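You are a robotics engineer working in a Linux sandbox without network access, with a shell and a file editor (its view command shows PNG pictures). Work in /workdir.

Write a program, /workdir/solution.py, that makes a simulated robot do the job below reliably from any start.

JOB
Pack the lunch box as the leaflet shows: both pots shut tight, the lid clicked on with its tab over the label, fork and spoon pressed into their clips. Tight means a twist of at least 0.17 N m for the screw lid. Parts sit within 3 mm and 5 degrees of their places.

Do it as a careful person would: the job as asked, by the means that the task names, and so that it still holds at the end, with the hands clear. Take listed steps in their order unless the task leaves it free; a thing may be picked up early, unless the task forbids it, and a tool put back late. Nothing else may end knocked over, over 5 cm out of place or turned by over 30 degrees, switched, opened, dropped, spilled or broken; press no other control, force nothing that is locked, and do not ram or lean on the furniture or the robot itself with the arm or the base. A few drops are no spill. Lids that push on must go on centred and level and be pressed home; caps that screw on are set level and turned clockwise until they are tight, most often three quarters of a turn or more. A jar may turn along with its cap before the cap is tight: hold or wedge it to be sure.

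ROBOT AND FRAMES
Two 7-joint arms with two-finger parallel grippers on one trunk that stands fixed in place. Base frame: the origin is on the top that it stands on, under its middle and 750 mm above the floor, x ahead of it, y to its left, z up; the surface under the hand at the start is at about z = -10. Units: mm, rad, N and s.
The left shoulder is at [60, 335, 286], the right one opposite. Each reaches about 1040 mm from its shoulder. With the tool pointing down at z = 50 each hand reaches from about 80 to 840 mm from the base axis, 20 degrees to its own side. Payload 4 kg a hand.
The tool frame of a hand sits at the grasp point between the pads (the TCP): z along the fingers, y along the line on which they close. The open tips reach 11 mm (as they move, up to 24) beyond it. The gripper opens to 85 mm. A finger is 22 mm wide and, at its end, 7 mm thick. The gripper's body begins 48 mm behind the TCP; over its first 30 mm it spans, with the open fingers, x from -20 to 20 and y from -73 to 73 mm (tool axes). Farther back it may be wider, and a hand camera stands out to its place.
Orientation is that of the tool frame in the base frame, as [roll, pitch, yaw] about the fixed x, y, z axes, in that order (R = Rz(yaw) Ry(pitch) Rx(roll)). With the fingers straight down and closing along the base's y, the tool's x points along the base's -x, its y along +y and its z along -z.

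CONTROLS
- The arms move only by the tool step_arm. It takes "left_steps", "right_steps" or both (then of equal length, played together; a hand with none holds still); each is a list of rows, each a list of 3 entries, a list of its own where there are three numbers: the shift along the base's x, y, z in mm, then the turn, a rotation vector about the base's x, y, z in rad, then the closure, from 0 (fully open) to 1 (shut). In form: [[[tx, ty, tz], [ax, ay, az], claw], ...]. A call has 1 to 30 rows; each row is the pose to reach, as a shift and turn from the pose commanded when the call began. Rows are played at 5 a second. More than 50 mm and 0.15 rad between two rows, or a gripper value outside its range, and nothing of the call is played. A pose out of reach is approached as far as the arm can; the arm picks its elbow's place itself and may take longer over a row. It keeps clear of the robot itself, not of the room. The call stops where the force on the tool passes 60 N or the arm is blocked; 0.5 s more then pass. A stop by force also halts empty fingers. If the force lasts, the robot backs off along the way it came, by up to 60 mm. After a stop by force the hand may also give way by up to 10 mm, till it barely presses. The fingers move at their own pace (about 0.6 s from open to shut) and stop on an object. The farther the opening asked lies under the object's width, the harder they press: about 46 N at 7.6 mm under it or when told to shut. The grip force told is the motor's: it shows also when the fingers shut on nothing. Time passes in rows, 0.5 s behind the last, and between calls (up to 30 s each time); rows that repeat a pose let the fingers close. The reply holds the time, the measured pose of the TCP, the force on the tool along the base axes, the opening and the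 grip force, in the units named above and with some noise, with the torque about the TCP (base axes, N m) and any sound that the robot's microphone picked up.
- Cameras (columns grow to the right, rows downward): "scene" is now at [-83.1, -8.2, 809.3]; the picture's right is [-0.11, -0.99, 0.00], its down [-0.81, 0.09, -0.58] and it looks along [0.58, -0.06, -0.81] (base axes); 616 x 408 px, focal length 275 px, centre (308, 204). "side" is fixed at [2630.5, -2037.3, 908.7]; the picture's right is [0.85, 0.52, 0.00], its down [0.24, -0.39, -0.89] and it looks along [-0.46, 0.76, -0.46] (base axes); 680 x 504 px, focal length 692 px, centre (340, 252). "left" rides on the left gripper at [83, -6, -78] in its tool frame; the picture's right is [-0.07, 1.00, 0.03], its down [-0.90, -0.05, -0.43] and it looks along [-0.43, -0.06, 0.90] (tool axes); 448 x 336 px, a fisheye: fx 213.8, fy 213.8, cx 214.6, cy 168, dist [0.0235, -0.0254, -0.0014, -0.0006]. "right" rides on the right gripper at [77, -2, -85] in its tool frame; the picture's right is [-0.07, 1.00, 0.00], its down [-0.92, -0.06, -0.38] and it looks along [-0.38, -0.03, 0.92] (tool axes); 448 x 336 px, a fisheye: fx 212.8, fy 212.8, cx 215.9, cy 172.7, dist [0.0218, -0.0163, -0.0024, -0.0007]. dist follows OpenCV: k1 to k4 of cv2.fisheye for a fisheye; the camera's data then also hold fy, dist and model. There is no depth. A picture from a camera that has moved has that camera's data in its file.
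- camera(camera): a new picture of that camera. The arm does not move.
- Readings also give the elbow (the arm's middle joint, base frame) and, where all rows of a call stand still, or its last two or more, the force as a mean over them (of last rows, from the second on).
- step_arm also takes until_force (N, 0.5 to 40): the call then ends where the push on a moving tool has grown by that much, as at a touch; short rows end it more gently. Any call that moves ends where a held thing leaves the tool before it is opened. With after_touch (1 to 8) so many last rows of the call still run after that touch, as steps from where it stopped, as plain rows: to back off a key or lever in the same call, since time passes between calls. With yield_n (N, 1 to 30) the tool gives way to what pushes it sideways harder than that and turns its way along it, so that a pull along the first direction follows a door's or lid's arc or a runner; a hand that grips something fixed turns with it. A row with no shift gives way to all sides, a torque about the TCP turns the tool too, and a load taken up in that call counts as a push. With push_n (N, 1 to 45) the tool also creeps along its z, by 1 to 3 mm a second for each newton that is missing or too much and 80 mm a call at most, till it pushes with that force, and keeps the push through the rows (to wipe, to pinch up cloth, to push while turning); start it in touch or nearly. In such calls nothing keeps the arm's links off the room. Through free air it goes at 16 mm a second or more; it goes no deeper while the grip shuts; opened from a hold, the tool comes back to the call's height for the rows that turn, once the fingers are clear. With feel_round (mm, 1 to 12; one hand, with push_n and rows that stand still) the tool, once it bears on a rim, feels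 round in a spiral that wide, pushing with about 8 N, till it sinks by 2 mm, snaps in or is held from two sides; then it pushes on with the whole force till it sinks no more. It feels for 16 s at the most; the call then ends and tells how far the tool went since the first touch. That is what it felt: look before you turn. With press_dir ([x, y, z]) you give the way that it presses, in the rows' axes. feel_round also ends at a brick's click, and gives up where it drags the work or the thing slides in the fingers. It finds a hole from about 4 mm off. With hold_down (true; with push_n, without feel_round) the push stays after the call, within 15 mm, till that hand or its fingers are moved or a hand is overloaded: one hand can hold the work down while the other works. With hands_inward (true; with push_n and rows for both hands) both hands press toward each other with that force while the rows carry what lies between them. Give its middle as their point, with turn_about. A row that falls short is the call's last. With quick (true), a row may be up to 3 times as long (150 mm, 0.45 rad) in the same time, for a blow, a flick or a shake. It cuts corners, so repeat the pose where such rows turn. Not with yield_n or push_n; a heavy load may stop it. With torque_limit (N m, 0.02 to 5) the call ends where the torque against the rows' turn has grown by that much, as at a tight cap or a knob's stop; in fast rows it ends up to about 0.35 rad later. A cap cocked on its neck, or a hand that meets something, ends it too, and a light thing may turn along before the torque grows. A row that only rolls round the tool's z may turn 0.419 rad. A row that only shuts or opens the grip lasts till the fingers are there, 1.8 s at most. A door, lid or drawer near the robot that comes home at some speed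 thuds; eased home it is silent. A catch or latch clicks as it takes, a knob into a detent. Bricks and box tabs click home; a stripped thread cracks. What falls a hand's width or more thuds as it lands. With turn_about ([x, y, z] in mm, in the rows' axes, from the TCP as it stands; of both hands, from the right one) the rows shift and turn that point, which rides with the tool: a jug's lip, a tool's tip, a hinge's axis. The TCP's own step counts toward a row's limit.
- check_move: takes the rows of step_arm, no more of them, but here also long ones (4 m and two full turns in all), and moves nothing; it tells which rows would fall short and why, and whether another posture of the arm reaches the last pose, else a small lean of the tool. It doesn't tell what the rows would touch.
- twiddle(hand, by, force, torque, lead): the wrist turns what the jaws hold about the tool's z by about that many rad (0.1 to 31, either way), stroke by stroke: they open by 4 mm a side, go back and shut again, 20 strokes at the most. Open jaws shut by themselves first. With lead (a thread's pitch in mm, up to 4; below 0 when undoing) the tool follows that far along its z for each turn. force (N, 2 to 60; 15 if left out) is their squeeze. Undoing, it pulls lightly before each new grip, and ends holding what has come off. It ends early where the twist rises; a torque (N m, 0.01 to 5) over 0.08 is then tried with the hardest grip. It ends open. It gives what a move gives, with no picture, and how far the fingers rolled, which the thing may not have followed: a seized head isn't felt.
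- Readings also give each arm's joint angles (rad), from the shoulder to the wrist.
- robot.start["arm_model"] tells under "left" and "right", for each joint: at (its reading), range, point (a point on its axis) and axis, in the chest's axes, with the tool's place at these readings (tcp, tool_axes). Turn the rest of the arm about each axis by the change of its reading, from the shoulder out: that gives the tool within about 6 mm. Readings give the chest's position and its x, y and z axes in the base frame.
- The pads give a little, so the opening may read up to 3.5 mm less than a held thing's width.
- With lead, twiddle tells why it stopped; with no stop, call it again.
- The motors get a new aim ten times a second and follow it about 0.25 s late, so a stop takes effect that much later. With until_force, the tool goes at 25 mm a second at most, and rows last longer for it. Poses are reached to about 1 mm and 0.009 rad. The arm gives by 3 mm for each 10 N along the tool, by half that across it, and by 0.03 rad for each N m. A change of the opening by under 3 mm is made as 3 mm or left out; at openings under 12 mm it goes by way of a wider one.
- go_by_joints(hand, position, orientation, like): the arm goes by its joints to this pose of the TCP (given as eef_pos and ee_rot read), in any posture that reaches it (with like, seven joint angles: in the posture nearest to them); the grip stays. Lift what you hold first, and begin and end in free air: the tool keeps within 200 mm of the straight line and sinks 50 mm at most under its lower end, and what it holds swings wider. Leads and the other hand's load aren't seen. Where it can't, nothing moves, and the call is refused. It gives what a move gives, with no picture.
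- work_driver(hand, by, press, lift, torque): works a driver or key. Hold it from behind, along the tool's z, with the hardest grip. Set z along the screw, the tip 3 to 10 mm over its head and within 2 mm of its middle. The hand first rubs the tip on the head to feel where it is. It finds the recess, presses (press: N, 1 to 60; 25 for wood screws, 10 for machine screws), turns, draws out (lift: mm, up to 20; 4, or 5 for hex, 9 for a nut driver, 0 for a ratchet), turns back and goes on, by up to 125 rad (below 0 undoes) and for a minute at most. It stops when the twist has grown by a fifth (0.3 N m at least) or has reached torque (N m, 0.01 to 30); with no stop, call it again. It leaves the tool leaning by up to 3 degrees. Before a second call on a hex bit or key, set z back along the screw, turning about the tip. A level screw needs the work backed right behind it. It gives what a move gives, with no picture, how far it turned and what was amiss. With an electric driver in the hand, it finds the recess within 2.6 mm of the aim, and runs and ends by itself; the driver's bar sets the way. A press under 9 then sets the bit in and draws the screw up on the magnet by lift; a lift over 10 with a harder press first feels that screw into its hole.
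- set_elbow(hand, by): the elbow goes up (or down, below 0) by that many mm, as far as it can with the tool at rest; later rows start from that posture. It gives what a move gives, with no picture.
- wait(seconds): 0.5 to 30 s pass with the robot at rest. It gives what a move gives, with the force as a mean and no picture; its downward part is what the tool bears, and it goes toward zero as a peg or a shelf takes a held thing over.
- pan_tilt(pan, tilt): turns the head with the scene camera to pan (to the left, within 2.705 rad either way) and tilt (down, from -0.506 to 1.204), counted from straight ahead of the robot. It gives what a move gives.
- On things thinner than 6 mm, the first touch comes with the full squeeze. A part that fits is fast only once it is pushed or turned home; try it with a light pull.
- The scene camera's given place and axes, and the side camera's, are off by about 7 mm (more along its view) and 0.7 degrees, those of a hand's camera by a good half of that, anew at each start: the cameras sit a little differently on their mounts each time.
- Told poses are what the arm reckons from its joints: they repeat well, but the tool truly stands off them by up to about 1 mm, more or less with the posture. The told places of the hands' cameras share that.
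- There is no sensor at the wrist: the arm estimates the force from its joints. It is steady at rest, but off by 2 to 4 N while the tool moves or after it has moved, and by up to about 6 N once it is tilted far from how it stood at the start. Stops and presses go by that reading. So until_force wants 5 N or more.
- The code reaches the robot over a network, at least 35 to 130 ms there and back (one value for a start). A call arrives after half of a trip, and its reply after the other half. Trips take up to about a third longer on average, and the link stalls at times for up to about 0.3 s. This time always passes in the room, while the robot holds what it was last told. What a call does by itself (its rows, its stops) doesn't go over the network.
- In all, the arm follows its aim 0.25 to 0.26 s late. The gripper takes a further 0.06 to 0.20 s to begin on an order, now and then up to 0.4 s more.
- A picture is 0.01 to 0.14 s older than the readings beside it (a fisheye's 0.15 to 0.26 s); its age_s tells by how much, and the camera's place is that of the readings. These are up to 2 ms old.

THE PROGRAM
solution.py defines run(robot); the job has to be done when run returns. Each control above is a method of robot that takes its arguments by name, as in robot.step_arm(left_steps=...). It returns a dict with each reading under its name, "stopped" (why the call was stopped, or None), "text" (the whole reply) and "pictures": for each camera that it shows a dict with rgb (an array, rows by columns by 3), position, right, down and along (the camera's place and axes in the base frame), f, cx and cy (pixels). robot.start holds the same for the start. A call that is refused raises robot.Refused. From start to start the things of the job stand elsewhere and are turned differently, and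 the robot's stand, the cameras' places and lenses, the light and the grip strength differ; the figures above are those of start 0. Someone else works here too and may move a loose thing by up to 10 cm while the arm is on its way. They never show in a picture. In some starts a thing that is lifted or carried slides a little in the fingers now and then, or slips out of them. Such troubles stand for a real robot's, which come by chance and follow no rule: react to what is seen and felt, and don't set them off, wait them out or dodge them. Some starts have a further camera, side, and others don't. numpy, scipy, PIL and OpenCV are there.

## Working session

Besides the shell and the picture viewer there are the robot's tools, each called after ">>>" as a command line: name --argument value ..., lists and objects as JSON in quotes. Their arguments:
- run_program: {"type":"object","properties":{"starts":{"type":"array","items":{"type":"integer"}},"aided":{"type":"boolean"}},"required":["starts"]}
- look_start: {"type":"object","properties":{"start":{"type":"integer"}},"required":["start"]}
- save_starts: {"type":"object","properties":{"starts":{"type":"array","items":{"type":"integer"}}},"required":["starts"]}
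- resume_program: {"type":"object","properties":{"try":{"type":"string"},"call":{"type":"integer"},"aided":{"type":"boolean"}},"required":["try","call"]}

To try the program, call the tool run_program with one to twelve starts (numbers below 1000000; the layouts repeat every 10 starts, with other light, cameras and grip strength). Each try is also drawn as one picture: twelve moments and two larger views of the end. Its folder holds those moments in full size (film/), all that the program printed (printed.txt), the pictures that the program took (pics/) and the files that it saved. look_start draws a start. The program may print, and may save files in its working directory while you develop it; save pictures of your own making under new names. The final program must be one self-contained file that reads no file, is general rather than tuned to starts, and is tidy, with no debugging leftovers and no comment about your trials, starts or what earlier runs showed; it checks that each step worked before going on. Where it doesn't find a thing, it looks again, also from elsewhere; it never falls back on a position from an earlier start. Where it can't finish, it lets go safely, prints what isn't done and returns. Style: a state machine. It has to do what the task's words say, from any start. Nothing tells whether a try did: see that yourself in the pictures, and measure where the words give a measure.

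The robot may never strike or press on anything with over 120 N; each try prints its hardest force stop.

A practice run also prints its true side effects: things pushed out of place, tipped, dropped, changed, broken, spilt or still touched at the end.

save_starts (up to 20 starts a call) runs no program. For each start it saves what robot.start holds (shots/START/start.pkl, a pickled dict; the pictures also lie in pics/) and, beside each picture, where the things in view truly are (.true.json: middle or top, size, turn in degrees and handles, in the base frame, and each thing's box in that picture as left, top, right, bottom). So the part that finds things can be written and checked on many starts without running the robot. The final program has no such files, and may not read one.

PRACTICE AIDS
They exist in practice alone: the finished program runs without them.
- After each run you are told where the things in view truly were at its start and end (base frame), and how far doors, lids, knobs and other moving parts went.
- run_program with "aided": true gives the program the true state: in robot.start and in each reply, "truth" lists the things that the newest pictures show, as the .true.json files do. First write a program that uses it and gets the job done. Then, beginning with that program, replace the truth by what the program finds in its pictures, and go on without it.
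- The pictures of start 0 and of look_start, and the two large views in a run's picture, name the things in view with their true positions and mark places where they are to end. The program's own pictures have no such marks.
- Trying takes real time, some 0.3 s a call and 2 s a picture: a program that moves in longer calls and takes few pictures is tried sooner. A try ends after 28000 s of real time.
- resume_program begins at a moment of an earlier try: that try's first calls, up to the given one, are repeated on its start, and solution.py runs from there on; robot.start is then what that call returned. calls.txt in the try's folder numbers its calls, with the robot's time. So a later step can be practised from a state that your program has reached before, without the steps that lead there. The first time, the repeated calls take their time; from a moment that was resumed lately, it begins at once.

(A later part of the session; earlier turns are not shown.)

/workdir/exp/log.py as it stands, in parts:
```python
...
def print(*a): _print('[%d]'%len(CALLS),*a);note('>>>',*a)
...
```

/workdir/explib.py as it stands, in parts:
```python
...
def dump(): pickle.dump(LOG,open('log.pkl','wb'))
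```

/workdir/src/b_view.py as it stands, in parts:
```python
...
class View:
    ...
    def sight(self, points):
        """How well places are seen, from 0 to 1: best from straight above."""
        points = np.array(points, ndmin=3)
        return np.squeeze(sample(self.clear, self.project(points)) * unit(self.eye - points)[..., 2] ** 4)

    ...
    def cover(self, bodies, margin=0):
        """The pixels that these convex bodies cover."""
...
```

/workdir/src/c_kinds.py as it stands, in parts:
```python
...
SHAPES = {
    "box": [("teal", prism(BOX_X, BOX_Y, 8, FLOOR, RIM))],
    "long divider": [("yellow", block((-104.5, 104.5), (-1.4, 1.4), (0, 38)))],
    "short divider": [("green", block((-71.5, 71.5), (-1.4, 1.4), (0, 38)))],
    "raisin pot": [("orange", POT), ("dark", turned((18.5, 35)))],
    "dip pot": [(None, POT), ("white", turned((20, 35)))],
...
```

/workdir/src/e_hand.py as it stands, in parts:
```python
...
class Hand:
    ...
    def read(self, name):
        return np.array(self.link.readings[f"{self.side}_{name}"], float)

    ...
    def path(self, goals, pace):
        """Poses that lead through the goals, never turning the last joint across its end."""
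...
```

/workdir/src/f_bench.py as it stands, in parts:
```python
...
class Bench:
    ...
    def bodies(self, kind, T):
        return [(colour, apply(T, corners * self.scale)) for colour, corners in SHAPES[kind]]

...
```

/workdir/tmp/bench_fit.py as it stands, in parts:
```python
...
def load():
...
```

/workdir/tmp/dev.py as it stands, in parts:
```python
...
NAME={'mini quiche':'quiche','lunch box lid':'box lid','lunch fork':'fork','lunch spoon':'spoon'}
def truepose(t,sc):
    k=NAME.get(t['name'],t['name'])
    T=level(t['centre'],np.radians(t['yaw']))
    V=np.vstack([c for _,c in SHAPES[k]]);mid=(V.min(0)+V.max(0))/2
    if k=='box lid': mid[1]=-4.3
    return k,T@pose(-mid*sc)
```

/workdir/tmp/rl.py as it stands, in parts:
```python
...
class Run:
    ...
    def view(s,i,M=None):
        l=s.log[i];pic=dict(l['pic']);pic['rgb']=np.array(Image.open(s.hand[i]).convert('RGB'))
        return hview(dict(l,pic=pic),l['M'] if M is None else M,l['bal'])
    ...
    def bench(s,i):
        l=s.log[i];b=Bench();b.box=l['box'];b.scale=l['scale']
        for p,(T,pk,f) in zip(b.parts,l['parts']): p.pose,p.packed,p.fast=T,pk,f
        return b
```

>>> run_program --starts '[40,41,42,43]' --aided true

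```text
start 40: the program ran to its end; ended at 199 s after 82 calls; force stops 0; side effects: none; picture: runs/025_start40/film.png
truly, at the start (base frame, mm): long divider middle [362.0, -115.0, 21.0], turned -71.0 degrees; short divider middle [607.0, -219.0, 21.0], turned 76.0 degrees; short divider middle [596.0, -10.0, 21.0], turned -85.0 degrees; dip pot middle [364.0, 30.0, 19.0], turned 94.0 degrees; raisin pot middle [422.0, 194.0, 19.0], turned -100.0 degrees; baking cup middle [517.0, 42.0, 13.0], turned 94.0 degrees; mini quiche middle [580.0, 109.0, 15.0], turned -102.0 degrees; baking cup middle [511.0, 125.0, 13.0], turned 94.0 degrees; mini quiche middle [368.0, 103.0, 15.0], turned -149.0 degrees; clementine middle [483.0, 206.0, 21.0], turned 29.0 degrees; ice pack middle [349.0, 205.0, 14.0], turned -12.0 degrees; snap lid middle [422.0, 49.0, 7.0], turned -153.0 degrees; screw lid middle [438.0, 110.0, 7.0], turned 60.0 degrees; lunch box lid middle [460.0, -374.0, 16.0], turned -86.0 degrees; lunch fork middle [574.0, -383.0, 13.0], turned -76.0 degrees; lunch spoon middle [628.0, -373.0, 13.0], turned 94.0 degrees
truly, at the end (base frame, mm): long divider middle [362.0, -115.0, 21.0], turned -71.0 degrees; short divider middle [607.0, -219.0, 21.0], turned 76.0 degrees; short divider middle [596.0, -10.0, 21.0], turned -85.0 degrees; dip pot middle [364.0, 30.0, 19.0], turned 94.0 degrees; raisin pot middle [422.0, 194.0, 19.0], turned -100.0 degrees; baking cup middle [517.0, 42.0, 13.0], turned 94.0 degrees; mini quiche middle [580.0, 109.0, 15.0], turned -102.0 degrees; baking cup middle [511.0, 125.0, 13.0], turned 94.0 degrees; mini quiche middle [368.0, 103.0, 15.0], turned -149.0 degrees; clementine middle [483.0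, 206.0, 21.0], turned 29.0 degrees; ice pack middle [349.0, 205.0, 14.0], turned -12.0 degrees; snap lid middle [422.0, 49.0, 7.0], turned -153.0 degrees; screw lid middle [438.0, 110.0, 7.0], turned 60.0 degrees; lunch box lid middle [460.0, -374.0, 16.0], turned -86.0 degrees; lunch fork middle [574.0, -383.0, 13.0], turned -76.0 degrees; lunch spoon middle [628.0, -373.0, 13.0], turned 94.0 degrees
[63] Not in sight: fork
[81] Not in sight: fork
[82] Not done: long divider, short divider, short divider, raisin pot, dip pot, screw lid, snap lid, baking cup, baking cup, quiche, quiche, ice pack, clementine, box lid, fork, spoon

start 41: the program ran to its end; ended at 1477 s after 933 calls; force stops 0; side effects: none; picture: runs/025_start41/film.png
truly, at the start (base frame, mm): long divider middle [314.0, -135.0, 26.0], turned -54.0 degrees; short divider middle [583.0, -63.0, 26.0], turned -68.0 degrees; short divider middle [479.0, 80.0, 26.0], turned -54.0 degrees; dip pot middle [161.0, 144.0, 25.0], turned 31.0 degrees; raisin pot middle [184.0, 85.0, 25.0], turned 28.0 degrees; baking cup middle [370.0, 102.0, 18.0], turned 126.0 degrees; mini quiche middle [227.0, 186.0, 20.0], turned 112.0 degrees; baking cup middle [320.0, 171.0, 18.0], turned 126.0 degrees; mini quiche middle [270.0, 228.0, 20.0], turned 17.0 degrees; clementine middle [245.0, -6.0, 26.0], turned 142.0 degrees; ice pack middle [393.0, 197.0, 19.0], turned 163.0 degrees; snap lid middle [246.0, 125.0, 13.0], turned -72.0 degrees; screw lid middle [292.0, 52.0, 13.0], turned 145.0 degrees; lunch box lid middle [546.0, -304.0, 21.0], turned -69.0 degrees; lunch fork middle [640.0, -204.0, 18.0], turned 122.0 degrees; lunch spoon middle [687.0, -196.0, 18.0], turned 126.0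 degrees
truly, at the end (base frame, mm): long divider middle [437.0, -69.0, 30.0], turned -53.0 degrees; short divider middle [416.0, -40.0, 30.0], turned -143.0 degrees; short divider middle [459.0, -98.0, 30.0], turned -143.0 degrees; dip pot middle [449.0, -151.0, 28.0], turned 31.0 degrees; raisin pot middle [510.0, -104.0, 28.0], turned -76.0 degrees; baking cup middle [370.0, 102.0, 18.0], turned 126.0 degrees; mini quiche middle [227.0, 186.0, 20.0], turned 112.0 degrees; baking cup middle [320.0, 171.0, 18.0], turned 126.0 degrees; mini quiche middle [270.0, 228.0, 20.0], turned 17.0 degrees; clementine middle [245.0, -6.0, 26.0], turned 142.0 degrees; ice pack middle [393.0, 197.0, 19.0], turned 163.0 degrees; snap lid middle [449.0, -151.0, 43.0], turned 122.0 degrees; screw lid middle [510.0, -104.0, 43.0], turned -148.0 degrees; lunch box lid middle [547.0, -304.0, 21.0], turned -69.0 degrees; lunch fork middle [640.0, -204.0, 18.0], turned 122.0 degrees; lunch spoon middle [687.0, -196.0, 18.0], turned 126.0 degrees
[143] SEAT: the short divider stops 25 mm over its place
[515] SEAT: the snap lid stops 13 mm over its place
[615] SEAT: the snap lid stops 13 mm over its place
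[712] SEAT: the snap lid stops 13 mm over its place
[808] SEAT: the snap lid stops 14 mm over its place
[933] Not done: dip pot, baking cup, baking cup, quiche, quiche, ice pack, clementine, box lid, fork, spoon

start 42: the program ran to its end; ended at 191 s after 80 calls; force stops 0; side effects: none; picture: runs/025_start42/film.png
truly, at the start (base frame, mm): long divider middle [341.0, -109.0, 22.0], turned -71.0 degrees; short divider middle [592.0, -179.0, 22.0], turned 114.0 degrees; short divider middle [578.0, -9.0, 22.0], turned 118.0 degrees; dip pot middle [311.0, 111.0, 21.0], turned -128.0 degrees; raisin pot middle [321.0, 51.0, 21.0], turned -65.0 degrees; baking cup middle [496.0, 61.0, 14.0], turned 95.0 degrees; mini quiche middle [566.0, 134.0, 16.0], turned 3.0 degrees; baking cup middle [488.0, 145.0, 14.0], turned 95.0 degrees; mini quiche middle [302.0, 204.0, 16.0], turned -97.0 degrees; clementine middle [458.0, 246.0, 23.0], turned -159.0 degrees; ice pack middle [392.0, 232.0, 16.0], turned -60.0 degrees; snap lid middle [401.0, 39.0, 9.0], turned 89.0 degrees; screw lid middle [399.0, 124.0, 9.0], turned 136.0 degrees; lunch box lid middle [450.0, -381.0, 18.0], turned -94.0 degrees; lunch fork middle [569.0, -360.0, 14.0], turned -85.0 degrees; lunch spoon middle [609.0, -347.0, 15.0], turned 84.0 degrees
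truly, at the end (base frame, mm): long divider middle [341.0, -109.0, 22.0], turned -71.0 degrees; short divider middle [592.0, -179.0, 22.0], turned 114.0 degrees; short divider middle [578.0, -9.0, 22.0], turned 118.0 degrees; dip pot middle [311.0, 111.0, 21.0], turned -128.0 degrees; raisin pot middle [321.0, 51.0, 21.0], turned -65.0 degrees; baking cup middle [496.0, 61.0, 14.0], turned 95.0 degrees; mini quiche middle [566.0, 134.0, 16.0], turned 3.0 degrees; baking cup middle [488.0, 145.0, 14.0], turned 95.0 degrees; mini quiche middle [302.0, 204.0, 16.0], turned -97.0 degrees; clementine middle [458.0, 246.0, 23.0], turned -159.0 degrees; ice pack middle [392.0, 232.0, 16.0], turned -60.0 degrees; snap lid middle [401.0, 39.0, 9.0], turned 89.0 degrees; screw lid middle [399.0, 124.0, 9.0], turned 136.0 degrees; lunch box lid middle [450.0, -381.0, 18.0], turned -94.0 degrees; lunch fork middle [569.0, -360.0, 14.0], turned -85.0 degrees; lunch spoon middle [609.0, -347.0, 15.0], turned 84.0 degrees
[62] Not in sight: quiche
[79] Not in sight: quiche
[80] Not done: long divider, short divider, short divider, raisin pot, dip pot, screw lid, snap lid, baking cup, baking cup, quiche, quiche, ice pack, clementine, box lid, fork, spoon

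start 43: the program ran to its end; ended at 1733 s after 1149 calls; force stops 0; side effects: none; picture: runs/025_start43/film.png
truly, at the start (base frame, mm): long divider middle [348.0, -66.0, 23.0], turned -87.0 degrees; short divider middle [604.0, -157.0, 23.0], turned 109.0 degrees; short divider middle [592.0, 25.0, 23.0], turned 117.0 degrees; dip pot middle [433.0, 273.0, 21.0], turned 133.0 degrees; raisin pot middle [517.0, 298.0, 21.0], turned 26.0 degrees; baking cup middle [512.0, 119.0, 14.0], turned 93.0 degrees; mini quiche middle [360.0, 193.0, 16.0], turned -42.0 degrees; baking cup middle [508.0, 206.0, 14.0], turned 93.0 degrees; mini quiche middle [351.0, 127.0, 16.0], turned 63.0 degrees; clementine middle [349.0, 278.0, 23.0], turned 179.0 degrees; ice pack middle [586.0, 210.0, 16.0], turned 54.0 degrees; snap lid middle [444.0, 188.0, 9.0], turned -160.0 degrees; screw lid middle [414.0, 100.0, 9.0], turned -90.0 degrees; lunch box lid middle [436.0, -345.0, 18.0], turned -91.0 degrees; lunch fork middle [552.0, -339.0, 14.0], turned -95.0 degrees; lunch spoon middle [614.0, -332.0, 15.0], turned 84.0 degrees
truly, at the end (base frame, mm): long divider middle [471.0, -63.0, 26.0], turned -88.0 degrees; short divider middle [472.0, -100.0, 26.0], turned -178.0 degrees; short divider middle [469.0, -26.0, 26.0], turned -178.0 degrees; dip pot middle [434.0, -140.0, 25.0], turned 103.0 degrees; raisin pot middle [511.0, -135.0, 25.0], turned -52.0 degrees; baking cup middle [432.0, -65.0, 18.0], turned 13.0 degrees; mini quiche middle [432.0, -64.0, 23.0], turned 33.0 degrees; baking cup middle [507.0, -62.0, 18.0], turned 147.0 degrees; mini quiche middle [508.0, -61.0, 23.0], turned -13.0 degrees; clementine middle [430.0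, 10.0, 27.0], turned 149.0 degrees; ice pack middle [506.0, 11.0, 20.0], turned -89.0 degrees; snap lid middle [434.0, -140.0, 41.0], turned 109.0 degrees; screw lid middle [511.0, -135.0, 41.0], turned 165.0 degrees; lunch box lid middle [474.0, -63.0, 63.0], turned 92.0 degrees; lunch fork middle [516.0, -63.0, 70.0], turned 91.0 degrees; lunch spoon middle [424.0, -67.0, 70.0], turned 92.0 degrees
[463] SEAT: the snap lid stops 12 mm over its place
[560] SEAT: the snap lid stops 13 mm over its place
[648] SEAT: the snap lid stops 14 mm over its place
[1149] The lunch box is packed.
```

```bash
cd /workdir && cat tmp/rl.py tmp/w7.py tmp/show.py; grep -n "snap lid" -A14 runs/025_start43/trace.txt | head -70 | cut -c1-220
```

```text
import sys;sys.path.insert(0,'/workdir/tmp')
exec(open('/workdir/tmp/dev.py').read())
from PIL import Image
import os
class Run:
    def __init__(s,name):
        s.name=name;d=loadrun(name);s.log=d['log'];s.calls=d['calls'];s.start=d['start']
        s.files=sorted(glob.glob(f'/workdir/runs/{name}/pics/*.png'),key=lambda f:int(os.path.basename(f).split('_')[0]))
        s.hand=[f for f in s.files if ('left' in f or 'right' in f) and not os.path.basename(f).startswith('000')]
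    def view(s,i,M=None):
        l=s.log[i];pic=dict(l['pic']);pic['rgb']=np.array(Image.open(s.hand[i]).convert('RGB'))
        return hview(dict(l,pic=pic),l['M'] if M is None else M,l['bal'])
    def true(s,i,kind,near=None):
        l=s.log[i];c=[t for t in l['truth'] or [] if NAME.get(t['name'],t['name'])==kind or (kind=='box' and t['name']=='lunch box')]
        if not c: return None
        return c[0] if near is None else min(c,key=lambda t:norm(np.array(t['centre'])[:2]-near[:2]))
    def bench(s,i):
        l=s.log[i];b=Bench();b.box=l['box'];b.scale=l['scale']
        for p,(T,pk,f) in zip(b.parts,l['parts']): p.pose,p.packed,p.fast=T,pk,f
        return b
exec(open('/workdir/tmp/rl.py').read())
R=Run(sys.argv[1]);L=R.log;kind=sys.argv[2]
I=[i for i,l in enumerate(L) if l['state']=='take_stock'];ims=[]
for I in (I[:8],I[8:16]):
    if not I: break
    V=[R.view(i) for i in I];b=R.bench(I[0])
    print([t['centre'] for t in R.start if NAME.get(t['name'],t['name'])==kind])
    for s,T in b.guesses(kind,V,b.box,(470,260),14):
        steep=sorted(V,key=lambda v:-v.sight(T[:3,3]))[:4];m,Q=b.refine(kind,T,steep)
        print('%.2f %.2f'%(s,m),Q[:2,3].round(),end=' | ')
    xs,ys=np.meshgrid(np.arange(-470,470,1.5),np.arange(-260,260,1.5))
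    l=top_view(V,SHAPES[kind][-1][0],apply(b.box,np.dstack([xs,ys,0*xs])),(7,23))
    ims+=[np.uint8(np.dstack([l[...,0]]*3)*255),np.uint8(np.dstack([norm(l[...,1:])]*3)*255)]
mont(ims,2)
exec(open('/workdir/tmp/rl.py').read())
ims=[]
for a in sys.argv[1:]:
    name,ns=a.split(':');R=Run(name)
    for n in ns.split(','):
        i=max(j for j,l in enumerate(R.log) if l['n']<=int(n));ims.append(draw(R.view(i),[],full=True,size=448))
mont(ims,3)
71: 407  648.3 == LOCATE snap lid
72- 413  658.7 locate left m 100 true-est [ 0.7 -0.4 -1.2] yaw 0.0 tilt 0 gap 85.1 0.1 w 0.1
73- 424  669.7 grasp left m 89 true-est [ 0.7 -0.4 -1.2] yaw 0.0 tilt 0 gap 50.4 33.4 w 0.1
74- 427  675.2    in hand 0.88 [ 0.7  0.4 -0.4  0.  -0.7 -0. ] 0.86 [ 0.4  0.  -1.4  0.   1.  -0. ] true-est [ 0.3  0.1 -0.8] yaw 0.0 tilt 0 gap 50.4
75- 429  681.5 carry left m 88 85 100 99 64 10
76- 435  688.2    met at 8.8 [0. 0.]
77- 442  695.3    met at 9.1 [ 0. -1.]
78- 449  702.5    met at 8.7 [0. 1.]
79- 454  708.1    met at 8.8 [ 0. -2.]
80- 461  715.2    met at 8.9 [0. 2.]
81: 463  717.3 >>> SEAT: the snap lid stops 12 mm over its place
82- 472  732.9 recover left 
83: 490  766.9 take_stock [('snap lid', 'true-est [ 0.1 -0.3  1.2] yaw 0.0 tilt 0')]
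84- 490  766.9 == NUDGE dip pot
85- 502  794.3 nudge right m 100 100 84 14
86- 508  805.0 check right m 97 83 96 sho[ 0.4 -3. ]-0.1 sho[ 0.  -4.4]-0.0 dip[0.5 0.3] true-est [ 0.2 -1.5  0.7] yaw 0.0 tilt 0
87: 508  805.0 == LOCATE snap lid
88- 514  815.4 locate left m 100 true-est [-0.1  0.2 -1.2] yaw 0.0 tilt 0 gap 85.1 0.1 w 0.1
89- 525  826.3 grasp left m 91 true-est [ 0.9 -0.1 -1.2] yaw 0.0 tilt 0 gap 50.4 33.5 w 0.1
90- 528  831.9    in hand 0.87 [ 0.9  0.3 -0.6  0.  -0.6  0. ] 0.91 [ 0.5 -0.1 -1.3  0.   0.9 -0. ] true-est [ 0.2  0.2 -1. ] yaw 0.0 tilt 0 gap 50.4
91- 530  838.3 carry left m 87 90 100 100 69 17
92- 536  844.9    met at 9.2 [-0.  0.]
93- 540  849.8    met at 9.2 [-0. -1.]
94- 547  856.8    met at 9.1 [-0.  1.]
95- 554  863.9    met at 8.8 [-0. -2.]
96- 558  868.7    met at 9.1 [-0.  2.]
97: 560  870.8 >>> SEAT: the snap lid stops 13 mm over its place
98- 569  886.6 recover left 
99: 587  920.6 take_stock [('snap lid', 'true-est [-0.5 -1.   1.2] yaw 0.0 tilt 0')]
100- 587  920.6 == NUDGE dip pot
101- 599  949.1 nudge right m 100 100 85 9
102- 605  959.6 check right m 96 80 95 sho[ 0.4 -3. ]-0.1 sho[ 0.  -4.4]-0.0 dip[ 1.1 -0.2] true-est [ 0.1 -1.   0.7] yaw 0.0 tilt 0
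103: 605  959.6 == LOCATE snap lid
104- 609  967.0 locate right m 81 true-est [ 0.6  1.5 -1.2] yaw 0.0 tilt 0 gap 85.1 0.0 w -0.1
105- 617  975.8 grasp right m 92 true-est [ 0.6  1.5 -1.2] yaw 0.0 tilt 0 gap 50.7 38.3 w -0.1
106- 620  981.2    in hand 0.71 [ 0.7  0.1 -0.5  0.   0.2 -0. ] 1.00 [ 1.6  0.8 -1.1  0.   0.3 -0. ] true-est [ 1.   0.  -0.9] yaw 0.0 tilt 0 gap 50.7
107- 621  985.2 carry right m 70 100 100 100 65 21
108- 627  991.7    met at 9.8 [-0.  0.]
109- 631  996.5    met at 9.5 [-0. -1.]
110- 635 1001.1    met at 9.8 [-0.  1.]
111- 642 1008.1    met at 9.8 [-0. -2.]
112- 646 1012.8    met at 9.8 [-0.  2.]
113: 648 1014.9 >>> SEAT: the snap lid stops 14 mm over its place
114- 657 1030.5 recover right 
115: 675 1064.9 take_stock [('snap lid', 'true-est [-0.3 -0.2  1.2] yaw 0.0 tilt 0')]
116- 675 1064.9 == NUDGE dip pot
117- 687 1096.0 nudge right m 100 99 87 9
118- 693 1104.8 check right m 96 86 92 sho[ 0.4 -3. ]-0.1 sho[ 0.  -4.4]-0.0 dip[ 1.  -0.2] true-est [-0.5 -0.9  0.7] yaw 0.0 tilt 0
119: 693 1104.8 == LOCATE snap lid
120- 697 1112.2 locate right m 85 true-est [-0.2  0.9 -1.2] yaw 0.0 tilt 0 gap 85.1 0.0 w -0.1
121- 705 1120.7 grasp right m 83 true-est [ 0.6  0.3 -1.2] yaw 0.0 tilt 0 gap 50.4 38.3 w -0.1
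122- 708 1126.1    in hand 0.76 [ 0.4 -0.  -0.2  0.  -0.2  0. ] 0.92 [ 1.   0.7 -0.7  0.   0.  -0. ] true-est [ 0.6  0.2 -0.6] yaw 0.0 tilt 0 gap 50.4
123- 709 1127.6 carry right m 76 92 99 98 75 22
124- 718 1136.9    met at 2.0 [-0.  0.]
125- 720 1138.6 seat -> RELEASE d [-0.13 -0.88  1.59] push 11.3 w -1.2 yaw -135
126- 729 1151.9 check right m 95 95 90 sho[ 0.4 -3. ]-0.1 sho[ 0.  -4.4]-0.0 dip[ 2.3 -0.2] sna[0. 0.] true-est [ 0.6 -2.1  1.2] yaw 0.0 tilt 0
127: 729 1151.9 == PRESS snap lid
128- 740 1165.8    !  heard: snap
129- 740 1165.8    excess -0.08 push 22.8 [ 0.52  0.16 -0.08]
130- 741 1167.6 press right m 100 100 100 98
131- 747 1177.0 check right m 98 98 91 sho[ 0.4 -3. ]-0.1 sho[ 0.  -4.4]-0.0 dip[ 2.1 -1.1] sna[0. 0.] true-est [-0.6 -1.9  1.8] yaw 0.0 tilt 0
132- 747 1177.0 == LOCATE baking cup
133- 753 1187.2 locate left m 100 true-est [ 0.2  0.2 -0.9] yaw 0.0 tilt 0 gap 85.1 0.0 w 0.0
134- 764 1197.9 grasp left m 88 true-est [-0.8  0.4 -1.9] yaw 0.0 tilt 0 gap 39.5 1.8 w 0.0
135- 767 1203.2    in hand 0.53 [-1.7 -0.6  2.4  0.   1.8  0. ] 0.66 [-1.8 -1.2  2.6  0.   2.7 -0. ] true-est [-0.4 -0.6 -1.5] yaw 0.0 tilt 0 gap 39.1
136- 768 1204.7 carry left m 53 65 89 90
137- 776 1213.8 seat -> RELEASE d [ 0.09 -0.57  1.8 ] push 1.6 w 1.5 yaw -45
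138- 785 1227.4 check left m 93 77 70 95 sho[ 0.4 -3. ]-0.1 sho[ 0.  -4.4]-0.0 dip[ 2.6 -1.2] bak[ 1.7 -1.6] true-est [ 0.1 -0.5  0.9] yaw 0.0 tilt 0
139- 785 1227.4 == NUDGE baking cup
140- 802 1254.5 nudge right m 100 100 100 100
```

```bash
cd /workdir && python3 tmp/w7.py 025_start40 fork; python3 tmp/w7.py 025_start42 quiche
```

```text
[[574.0, -383.0, 13.0]]
0.58 0.61 [351. -98.] | 0.57 0.58 [337. -55.] | 0.52 0.60 [ 364. -131.] | 0.51 0.57 [ 379. -174.] | 0.38 0.41 [325. -17.] | 0.35 0.34 [ 389. -211.] | 0.32 0.36 [324.  18.] | 0.25 0.08 [ 630. -395.] | 0.24 0.00 [ 568. -361.] | 0.23 0.25 [427. 184.] | 0.22 0.00 [ 544. -305.] | 0.21 0.00 [596.  23.] | 0.21 0.24 [483. 192.] | 0.21 0.21 [361. 179.] | [[574.0, -383.0, 13.0]]
0.58 0.65 [350. -98.] | 0.54 0.64 [337. -57.] | 0.52 0.51 [ 364. -137.] | 0.50 0.54 [ 377. -171.] | 0.38 0.45 [326. -18.] | 0.34 0.32 [ 388. -210.] | 0.33 0.40 [322.  16.] | 0.28 0.00 [ 630. -396.] | 0.25 0.00 [ 569. -361.] | 0.23 0.03 [600. -21.] | 0.22 0.00 [596.  23.] | 0.21 0.00 [ 544. -307.] | 0.21 0.25 [428. 182.] | 0.20 0.19 [ 316. -100.] | [[566.0, 134.0, 16.0], [302.0, 204.0, 16.0]]
0.38 0.53 [455. 251.] | 0.34 0.63 [568. 134.] | 0.29 0.00 [496.  62.] | 0.28 0.00 [489. 144.] | 0.22 0.00 [403.  40.] | 0.22 0.26 [ 552. -396.] | 0.21 0.14 [ 642. -213.] | 0.21 0.00 [397. 228.] | 0.20 0.28 [297. -31.] | 0.19 0.18 [ 653. -314.] | 0.18 0.43 [321.  50.] | 0.18 0.20 [ 577. -319.] | 0.18 0.19 [619. -19.] | 0.17 0.18 [ 647. -255.] | [[566.0, 134.0, 16.0], [302.0, 204.0, 16.0]]
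0.45 0.69 [455. 246.] | 0.35 0.61 [568. 134.] | 0.29 0.00 [488. 146.] | 0.29 0.00 [496.  62.] | 0.24 0.00 [401.  42.] | 0.21 0.24 [ 555. -397.] | 0.20 0.00 [395. 230.] | 0.19 0.20 [ 653. -273.] | 0.18 0.15 [ 638. -207.] | 0.18 0.23 [ 576. -321.] | 0.17 0.49 [303. 203.] | 0.17 0.23 [622.  68.] | 0.17 0.17 [ 657. -326.] | 0.17 0.26 [299. -35.] | 
```

```bash
cd /workdir && python3 tmp/show.py 025_start42:50,52,54 025_start40:56,58,60 025_start43:427,508,530; grep -n "carry\|check" runs/025_start43/trace.txt | head -20 | cut -c1-200; diff tmp/src_022/b_view.py src/b_view.py
```

```text
11:  83  170.4 carry left m 98 97 100 99
14: 102  197.6 check left m 88 90 lon[-0.4  0.3]-0.3 true-est [0.4 0.1 1.1] yaw -0.1 tilt 0
19: 120  222.4 carry right m 100 94 99 100
22: 135  248.1 check right m 97 86 sho[ 0.4 -3. ]-0.1 true-est [ 0.6 -4.4  1.1] yaw -0.3 tilt 0
27: 154  274.7 carry left m 95 93 86 85
30: 174  304.8 check left m 91 81 sho[ 0.4 -3. ]-0.1 sho[ 0.  -4.4]-0.0 true-est [ 0.3 -5.2  1.1] yaw -0.2 tilt 0
35: 191  329.3 carry left m 65 92 81 80
37: 208  351.8 check left m 92 82 sho[ 0.4 -3. ]-0.1 sho[ 0.  -4.4]-0.0 rai[ 1.  -0.2] true-est [0.5 0.3 0.7] yaw 0.0 tilt 0
42: 227  376.2 carry left m 95 96 96 96
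44: 244  398.0 check left m 91 79 82 sho[ 0.4 -3. ]-0.1 sho[ 0.  -4.4]-0.0 dip[ 1.2 -1.2] true-est [ 0.1 -0.8  0.7] yaw 0.0 tilt 0
47: 264  428.2 check right m 96 96 81 sho[ 0.4 -3. ]-0.1 sho[ 0.  -4.4]-0.0 dip[ 0.4 -0.1] true-est [-0.6 -0.8  0.7] yaw 0.0 tilt 0
52: 284  457.1 carry right m 96 98 70 70 68 64
55: 304  481.0 check right m 97 84 95 sho[ 0.4 -3. ]-0.1 sho[ 0.  -4.4]-0.0 rai[ 1.5 -0.6] scr[0. 0.] true-est [ 0.9 -1.5  2.1] yaw 0.0 tilt 0
70: 407  648.3 check right m 97 84 97 sho[ 0.4 -3. ]-0.1 sho[ 0.  -4.4]-0.0 rai[ 0.1 -0.7] scr[0. 0.] true-est [ 0.3 -1.6  1.6] yaw 0.0 tilt 0
75: 429  681.5 carry left m 88 85 100 99 64 10
86: 508  805.0 check right m 97 83 96 sho[ 0.4 -3. ]-0.1 sho[ 0.  -4.4]-0.0 dip[0.5 0.3] true-est [ 0.2 -1.5  0.7] yaw 0.0 tilt 0
91: 530  838.3 carry left m 87 90 100 100 69 17
102: 605  959.6 check right m 96 80 95 sho[ 0.4 -3. ]-0.1 sho[ 0.  -4.4]-0.0 dip[ 1.1 -0.2] true-est [ 0.1 -1.   0.7] yaw 0.0 tilt 0
107: 621  985.2 carry right m 70 100 100 100 65 21
118: 693 1104.8 check right m 96 86 92 sho[ 0.4 -3. ]-0.1 sho[ 0.  -4.4]-0.0 dip[ 1.  -0.2] true-est [-0.5 -0.9  0.7] yaw 0.0 tilt 0
7,11c7,11
< # Middle and half width of the hue in degrees, least saturation.
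< HUES = {"teal": (171, 36, 0.28), "yellow": (49, 18, 0.52), "green": (88, 25, 0.40),
<         "orange": (26, 15, 0.56), "pink": (336, 30, 0.30), "red": (359, 21, 0.45),
<         "blue": (218, 22, 0.34), "ice": (208, 22, 0.22), "purple": (276, 28, 0.22),
<         "crust": (40, 17, 0.45)}
---
> # Middle and half width of the hue in degrees; the saturations from doubtful to sure.
> HUES = {"teal": (173, 36, 0.20, 0.36), "yellow": (49, 19, 0.36, 0.58), "green": (88, 25, 0.27, 0.45),
>         "orange": (25, 15, 0.42, 0.62), "pink": (336, 30, 0.22, 0.38), "red": (359, 21, 0.35, 0.52),
>         "blue": (218, 22, 0.26, 0.42), "ice": (208, 22, 0.14, 0.30), "purple": (276, 28, 0.14, 0.30),
>         "crust": (44, 22, 0.20, 0.55)}
32a33
>         self.blown = picture["rgb"].max(2) > 248
62c63
<                 middle, half, least = HUES[colour]
---
>                 middle, half, doubtful, sure = HUES[colour]
64,66c65,66
<                 half, least = half + 6 * glare, least * (1 - 0.4 * glare)
<                 m = (ramp(abs(wrap(hue - middle, 360)), half + 4, half - 4)
<                      * ramp(saturation, least - 0.08, least + 0.08) * ramp(value, 0.06, 0.14))
---
>                 m = (ramp(abs(wrap(hue - middle, 360)) - 6 * glare, half + 4, half - 4)
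>                      * ramp(saturation / (1 - 0.4 * glare), doubtful, sure) * ramp(value, 0.06, 0.14))
104c104
<         return self.mask(colour) + learnt, self.mask(colour)[inside]
---
>         return self.mask(colour) + learnt, np.maximum(self.mask(colour), 0.3 * self.blown)[inside]
```

View /workdir/tmp/m.png

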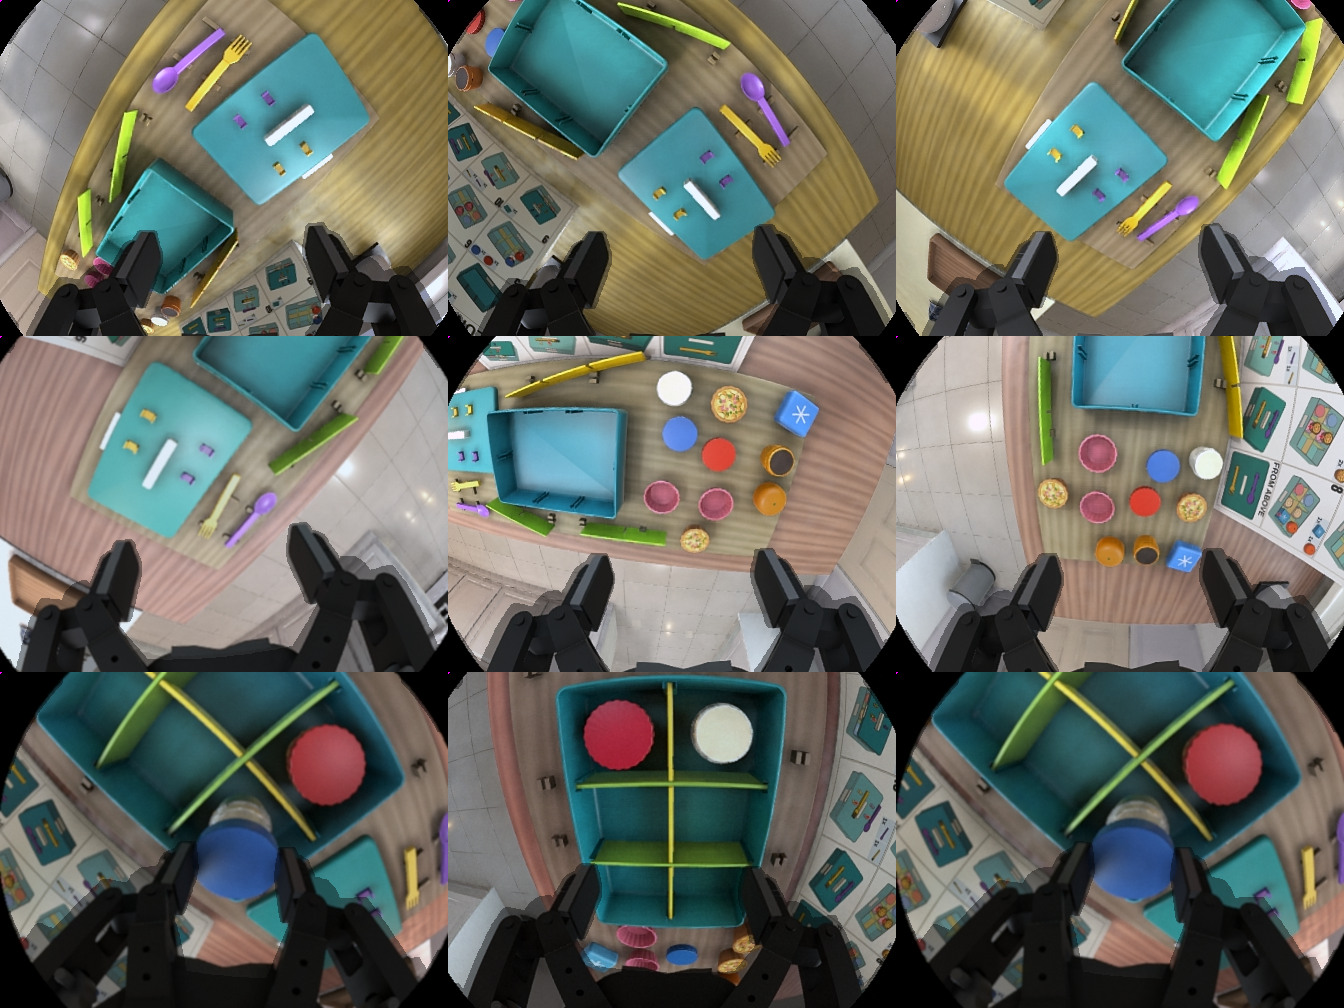

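```bash
cd /workdir && cat tmp/reg.py; cat tmp/dev.py; ls runs | tr '\n' ' '; python3 tmp/show.py 025_start42:56,58,60,62,64,66
```

```text
# reg.py MODE(stock|close) SEEDS RUN...   perception regression, seed 0 = unchanged pictures
import os;os.environ['OMP_NUM_THREADS']='1';os.environ['OPENBLAS_NUM_THREADS']='1'
exec(open('/workdir/tmp/rl.py').read())
cv2.setNumThreads(0)
from multiprocessing import Pool
import zlib
def aug(R,i,seed):
    l=R.log[i];pic=dict(l['pic']);im=np.float32(Image.open(R.hand[i]).convert('RGB'))
    if seed:
        r=np.random.default_rng(zlib.crc32((R.name+l['side']).encode())+seed)
        g=im.mean(2,keepdims=True);im=(g+(im-g)*r.uniform(.8,1.15))*r.uniform(.75,1.25)*r.uniform(.95,1.05,3)
        im=cv2.GaussianBlur(im,(0,0),r.uniform(.1,.7))+r.normal(0,r.uniform(0,2),im.shape)*(g>4)
    pic['rgb']=np.uint8(im.clip(0,255));return hview(dict(l,pic=pic),l['M'],l['bal'])
def err(kind,T,tr,b):
    c=[truepose(t,b.scale)[1] for t in tr or [] if NAME.get(t['name'],t['name'])==kind]
    per=HANDLING[kind].period
    return min([norm((Q-T)[:2,3])+(20*(abs(wrap(yaw_of(Q)-yaw_of(T),per))>.15) if per else 0) for Q in c],default=np.nan)
def stock(a):
    name,seed=a;R=Run(name);L=R.log;I=[i for i,l in enumerate(L) if l['state']=='take_stock'][:8];b=R.bench(I[0]);V=[aug(R,i,seed) for i in I]
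    tr=[t for i in I for t in L[i]['truth']];rec=[];_r=b.refine;_c=b.candidates;out=[]
    def cand(kind,*a,**k):
        f=_c(kind,*a,**k);rec.extend((kind,r,T) for r,T in f);return f
    ms=[]
    def ref(kind,*a,**k): m,T=_r(kind,*a,**k);ms.append((T,m));return m,T
    b.candidates=cand;b.refine=ref;b.take_stock(V)
    for p in b.parts:
        if p.pose is None: out.append((name,seed,'stock',p.kind,0,99,0));continue
        r=[r for k,r,T in rec if T is p.pose][0];m=[m for T,m in ms if T is p.pose][0]
        rival=max([q for k,q,T in rec if k!=p.kind and b.lies_on(p.kind,p.pose,T[:3,3]) and q>min([x for kk,x,TT in rec if any(TT is o.pose for o in b.parts if o.kind==k)],default=0)],default=0)
        out.append((name,seed,'stock',p.kind,m,err(p.kind,p.pose,tr,b),r-rival))
    return out
def close(a):
    name,seed=a;R=Run(name);L=R.log;out=[]
    for i,l in enumerate(L[:-1]):
        st=l['state']
        if st not in('locate','check','grasp') or L[i+1]['state']==st: continue
        b=R.bench(i+1);V=[aug(R,j,seed) for j in ([i] if st=='grasp' else [i-1,i])];cur=b.parts[l['part']]
        for p in b.parts:
            if p.pose is None or not(p is cur or st=='check' and cur.kind=='clementine' and b.in_sight(p) and 'div' not in p.kind): continue
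            m,T=b.refine(p.kind,p.pose@level((1,-1,0),.01),V,b.solids(b.rider(p).kind,b.rider(p).pose) if b.rider(p) else [])
            out.append((name+':%d'%l['n'],seed,st,p.kind+'*'*bool(b.rider(p)),m,err(p.kind,T,l['truth'],b),0))
    return out
if __name__=='__main__':
    jobs=[(n,int(s)) for n in sys.argv[3:] for s in sys.argv[2].split(',')]
    with Pool(2) as p: O=[o for r in p.map(globals()[sys.argv[1]],jobs,1) for o in r]
    pickle.dump(O,open('/workdir/tmp/reg.pkl','wb'))
    for k in sorted({o[3] for o in O}):
        s='%-14s'%k
        for st in sorted({o[2] for o in O}):
            A=np.array([o[4:] for o in O if o[2]==st and o[3]==k])
            if len(A): s+=' | %s m %.2f %.2f e %.1f %.1f'%(st[:2],A[:,0].min(),np.percentile(A[:,0],10),np.nanmean(A[:,1].clip(0,5)),np.nanmax(A[:,1]))+(' lead %.2f'%A[:,2].min() if st=='stock' else '')
        print(s)
    print('; '.join('%s/%d %s %s %.2f %.1f'%(o[0].replace('_start','_'),*o[1:6]) for o in O if (o[4]<.48 or o[5]>(6 if o[2]=='stock' else 2.8)) and not('div' in o[3] and o[4]>.48 and o[5]<6))[:2500])
import glob as _g
for _f in sorted(_g.glob('/workdir/src/[a-y]_*.py')): exec(compile(open(_f).read(),_f,'exec'))
import pickle, json, glob, sys, time
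from geo import mont, save
np.set_printoptions(precision=2,suppress=True,linewidth=200)
def draw(view,bodies,fit=None,size=400,pad=12,full=False):
    pts=[]
    for c,b in bodies:
        i,j,t=view.outline(b);pts.append(view.project(b[i]*(1-t)+b[j]*t))
    A=np.vstack(pts) if pts else np.zeros((1,2));H,W=view.clear.shape
    lo=np.clip(A.min(0)-pad,0,[W-20,H-20]).astype(int);hi=np.clip(A.max(0)+pad,lo+20,[W,H]).astype(int)
    if full: lo=np.array([0,0]);hi=np.array([W,H])
    k=size/max(hi-lo)
    im=cv2.resize(np.uint8(np.clip(view.rgb*(0.6+0.4*view.clear[...,None]),0,1)*255)[lo[1]:hi[1],lo[0]:hi[0]],None,fx=k,fy=k,interpolation=cv2.INTER_CUBIC)
    f=lambda p:tuple(int(a) for a in np.round((p-lo+.5)*k-.5))
    if fit:
        for pr in fit.pairs:
            if pr[0] is view:
                for e in pr[5]: cv2.circle(im,f(e),1,(0,0,0),-1)
    for p in A: cv2.circle(im,f(p),1 if size>300 else 0,(255,0,255),-1)
    return im
def flat(view,T,w,h,res,img=None):
    a=(np.arange(int(w/res))+.5)*res-w/2;b=h/2-(np.arange(int(h/res))+.5)*res
    P=T[:3,3]+a[None,:,None]*T[:3,0]+b[:,None,None]*T[:3,1]
    uv=np.float32(view.project(P))
    return np.uint8(np.clip(cv2.remap(view.rgb,uv[...,0],uv[...,1],cv2.INTER_CUBIC),0,1)*255)
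def grid(im,w,h,res,step=10):
    for a in range(-int(w/2//step)*step,int(w/2)+1,step):
        for b in range(-int(h/2//step)*step,int(h/2)+1,step):
            cv2.circle(im,(int((a+w/2)/res),int((h/2-b)/res)),2 if a==0 or b==0 else 1,(255,0,0),-1)
    return im
RUNS=['005_start10','004_start11','004_start12','005_start3','005_start4','005_start15','005_start6','005_start7','005_start8','005_start9']
def loadrun(r): return pickle.load(open(f'/workdir/runs/{r}/log.pkl','rb'))
def grey(V):
    g=np.mean([v.rgb[v.cover(v.fingers,-6)*v.lit>.5].mean(0) for v in V],0);return g.mean()/g
def hview(l,M,gain=1.0):
    v=View(l['pic'],M,gain);v.tcp=l['tcp'];v.gap=l['gap'];v.squeeze=l.get('ff',5)
    v.fingers=[apply(l['tcp'],b) for b in gripper(l['gap'])];v.clear=v.lit*(1-v.cover(v.fingers,2));return v
NAME={'mini quiche':'quiche','lunch box lid':'box lid','lunch fork':'fork','lunch spoon':'spoon'}
def truepose(t,sc):
    k=NAME.get(t['name'],t['name'])
    T=level(t['centre'],np.radians(t['yaw']))
    V=np.vstack([c for _,c in SHAPES[k]]);mid=(V.min(0)+V.max(0))/2
    if k=='box lid': mid[1]=-4.3
    return k,T@pose(-mid*sc)
002_start0 003_start0 004_start11 004_start12 005_start10 005_start15 005_start3 005_start4 005_start6 005_start7 005_start8 005_start9 006_start0 007_start0 008_start0 009_start0 010_start0 010_start12 010_start15 010_start3 010_start4 010_start7 010_start8 010_start9 011_start0 011_start10 011_start20 012_start0 012_start10 012_start20 016_start0 016_start11 016_start3 016_start6 017_start0 017_start1 017_start11 017_start2 017_start4 017_start5 017_start7 017_start8 018_start5 019_start0 019_start1 019_start2 019_start4 019_start5 019_start7 019_start8 019_start9 020_start0 020_start3 020_start7 021_start21 022_start21 022_start22 022_start23 022_start24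 022_start25 022_start26 022_start27 022_start28 023_start30 023_start31 023_start32 023_start33 023_start34 023_start35 024_start35 024_start36 024_start37 024_start38 025_start40 025_start41 025_start42 025_start43 
```

View /workdir/tmp/m.png

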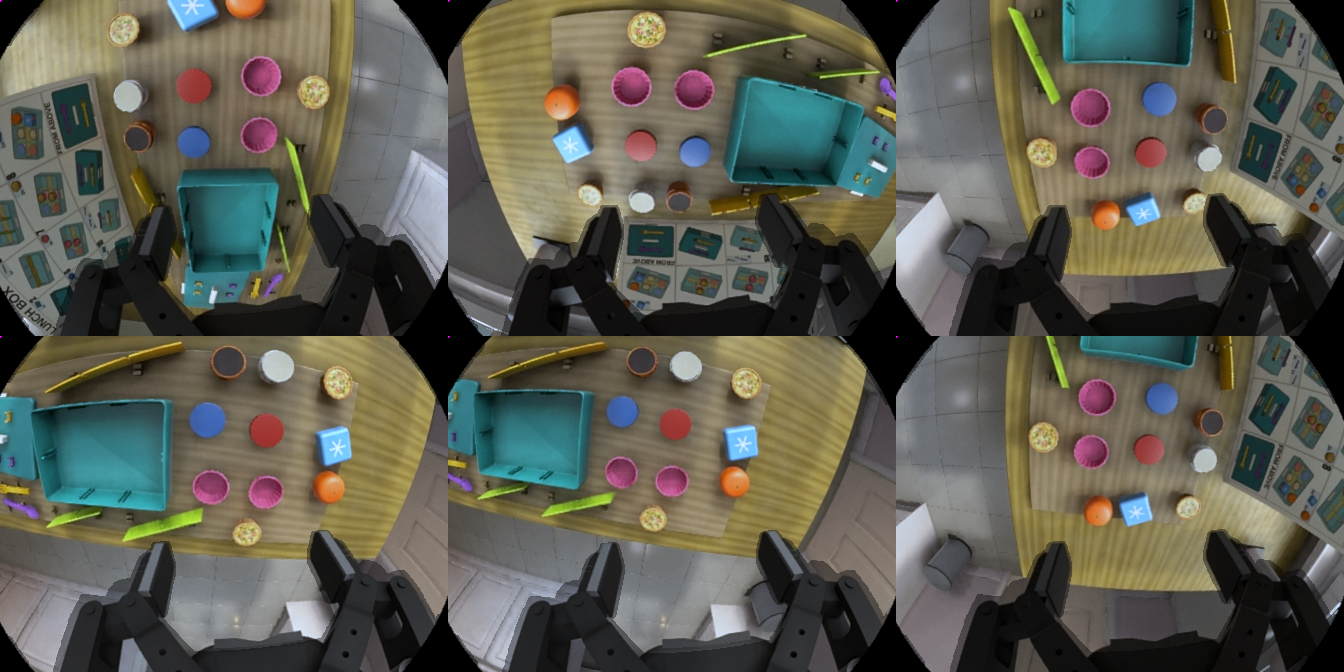

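```bash
cd /workdir && cat > tmp/y1.py <<'E'
# gather inside / ring pixels for some kinds in stock + locate views
exec(open('/workdir/tmp/rl.py').read())
names={}
for f in sorted(glob.glob('/workdir/runs/0[12]*')):
    n=os.path.basename(f)
    if int(n[:3])>=16: names[n[9:]]=n
print(' '.join(names.values()))
D=[]
for name in names.values():
    R=Run(name);L=R.log
    I=[i for i,l in enumerate(L) if l['state']=='take_stock'][:8]
    if not I: print('none',name);continue
    b=R.bench(I[0])
    for i in I:
        v=R.view(i)
        for t in L[i]['truth']:
            k,T=truepose(t,b.scale) if NAME.get(t['name'],t['name']) in SHAPES else (None,None)
            if k is None or v.sight(T[:3,3])<0.3: continue
            B=[c for col,c in b.bodies(k,T) if col==SHAPES[k][0][0]]
            ins,rim,wide=(v.cover(B,m)*v.clear>0.5 for m in(-1,2,8))
            if ins.sum()<20: continue
            D.append((name,i,k,v.sight(T[:3,3]),np.array([c[ins] for c in v.hsv]),np.array([c[wide&~rim] for c in v.hsv]),np.median(v.hsv[2][v.clear>0])))
pickle.dump(D,open('/workdir/tmp/y1.pkl','wb'))
E
python3 tmp/y1.py; cat > tmp/y2.py <<'E'
import pickle,numpy as np
D=pickle.load(open('/workdir/tmp/y1.pkl','rb'))
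for k in ('quiche','fork'):
    print(k)
    for name in sorted({d[0] for d in D}):
        S=[d for d in D if d[0]==name and d[2]==k]
        if not S: continue
        A=np.hstack([d[4] for d in S]);B=np.hstack([d[5] for d in S])
        f=lambda A:'%2.0f %2.0f %2.0f'%(np.median(A[0]),100*np.median(A[1]),100*np.median(A[2]))
        print(name[9:],':',f(A),'/',f(B),'/%2.0f'%(100*np.mean([d[6] for d in S])),end=' | ')
    print()
E
python3 tmp/y2.py
```

```text
020_start0 017_start11 020_start3 016_start6 019_start1 019_start2 019_start4 019_start5 020_start7 019_start8 019_start9 022_start21 022_start22 022_start23 022_start24 022_start25 022_start26 022_start27 022_start28 023_start30 023_start31 023_start32 023_start33 023_start34 024_start35 024_start36 024_start37 024_start38 025_start40 025_start41 025_start42 025_start43
quiche
6 : 40 52 88 / 33 21 51 /50 | 11 : 40 43 88 / 33 26 45 /52 | 1 : 45 39 86 / 24 17 49 /54 | 2 : 48 47 72 / 40 28 49 /55 | 4 : 40 63 88 / 30 29 43 /45 | 5 : 40 51 66 / 25 15 36 /45 | 8 : 41 54 77 / 26 30 49 /42 | 9 : 47 53 87 / 18 19 60 /65 | 0 : 40 55 80 / 34 30 39 /48 | 3 : 32 57 75 / 33 24 38 /50 | 7 : 40 46 71 / 36 22 40 /44 | 21 : 41 49 89 / 34 23 49 /49 | 22 : 43 56 65 / 30 22 40 /47 | 23 : 42 62 73 / 29 24 39 /44 | 24 : 43 54 84 / 23 24 49 /55 | 25 : 38 42 95 / 33 18 48 /51 | 26 : 49 56 91 / 38 15 53 /53 | 27 : 47 43 92 / 35 29 56 /56 | 28 : 36 49 76 / 29 25 46 /51 | 30 : 47 50 83 / 40 21 41 /52 | 31 : 55 65 91 / 43 27 44 /53 | 32 : 42 52 76 / 28 25 46 /48 | 33 : 35 48 69 / 20 18 34 /51 | 34 : 39 49 72 / 26 29 39 /40 | 35 : 40 31 84 / 27 15 49 /51 | 36 : 36 50 87 / 34 22 49 /53 | 37 : 43 57 78 / 31 25 48 /52 | 38 : 39 51 84 / 34 26 49 /52 | 40 : 41 45 79 / 41 24 54 /63 | 41 : 46 50 84 / 27 24 49 /57 | 42 : 49 38 74 / 41 32 51 /48 | 43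 : 40 46 72 / 25 21 42 /53 | 
fork
6 : 48 60 96 / 32 25 51 /55 | 11 : 48 75 85 / 35 30 39 /49 | 1 : 48 69 75 / 26 20 40 /46 | 2 : 60 42 90 / 41 22 51 /63 | 4 : 39 71 86 / 29 28 36 /42 | 5 : 52 46 90 / 24 18 46 /51 | 8 : 38 67 71 / 26 28 38 /37 | 9 : 53 53 93 / 23 24 55 /61 | 0 : 49 54 75 / 35 26 38 /47 | 3 : 56 64 83 / 40 33 40 /45 | 7 : 46 60 81 / 39 22 42 /51 | 21 : 48 78 78 / 35 23 37 /42 | 22 : 48 52 83 / 29 19 37 /52 | 23 : 44 58 92 / 25 20 50 /56 | 24 : 49 72 72 / 27 21 38 /44 | 25 : 44 59 71 / 32 24 34 /39 | 26 : 46 72 90 / 34 23 50 /50 | 27 : 49 69 79 / 39 31 44 /46 | 28 : 46 67 69 / 26 19 29 /39 | 30 : 45 69 77 / 38 26 35 /46 | 31 : 44 48 100 / 36 24 48 /60 | 32 : 46 66 83 / 26 23 35 /46 | 33 : 47 60 85 / 23 16 39 /46 | 34 : 46 59 79 / 25 21 35 /42 | 35 : 45 69 67 / 24 23 36 /38 | 36 : 53 61 83 / 36 23 54 /57 | 37 : 43 69 95 / 25 24 43 /52 | 38 : 52 57 93 / 31 23 45 /52 | 40 : 65 23 84 / 38 18 61 /68 | 41 : 42 71 86 / 26 22 37 /47 | 42 : 49 64 87 / 35 30 47 /57 | 43 : 44 51 84 / 21 23 44 /53 | 
```

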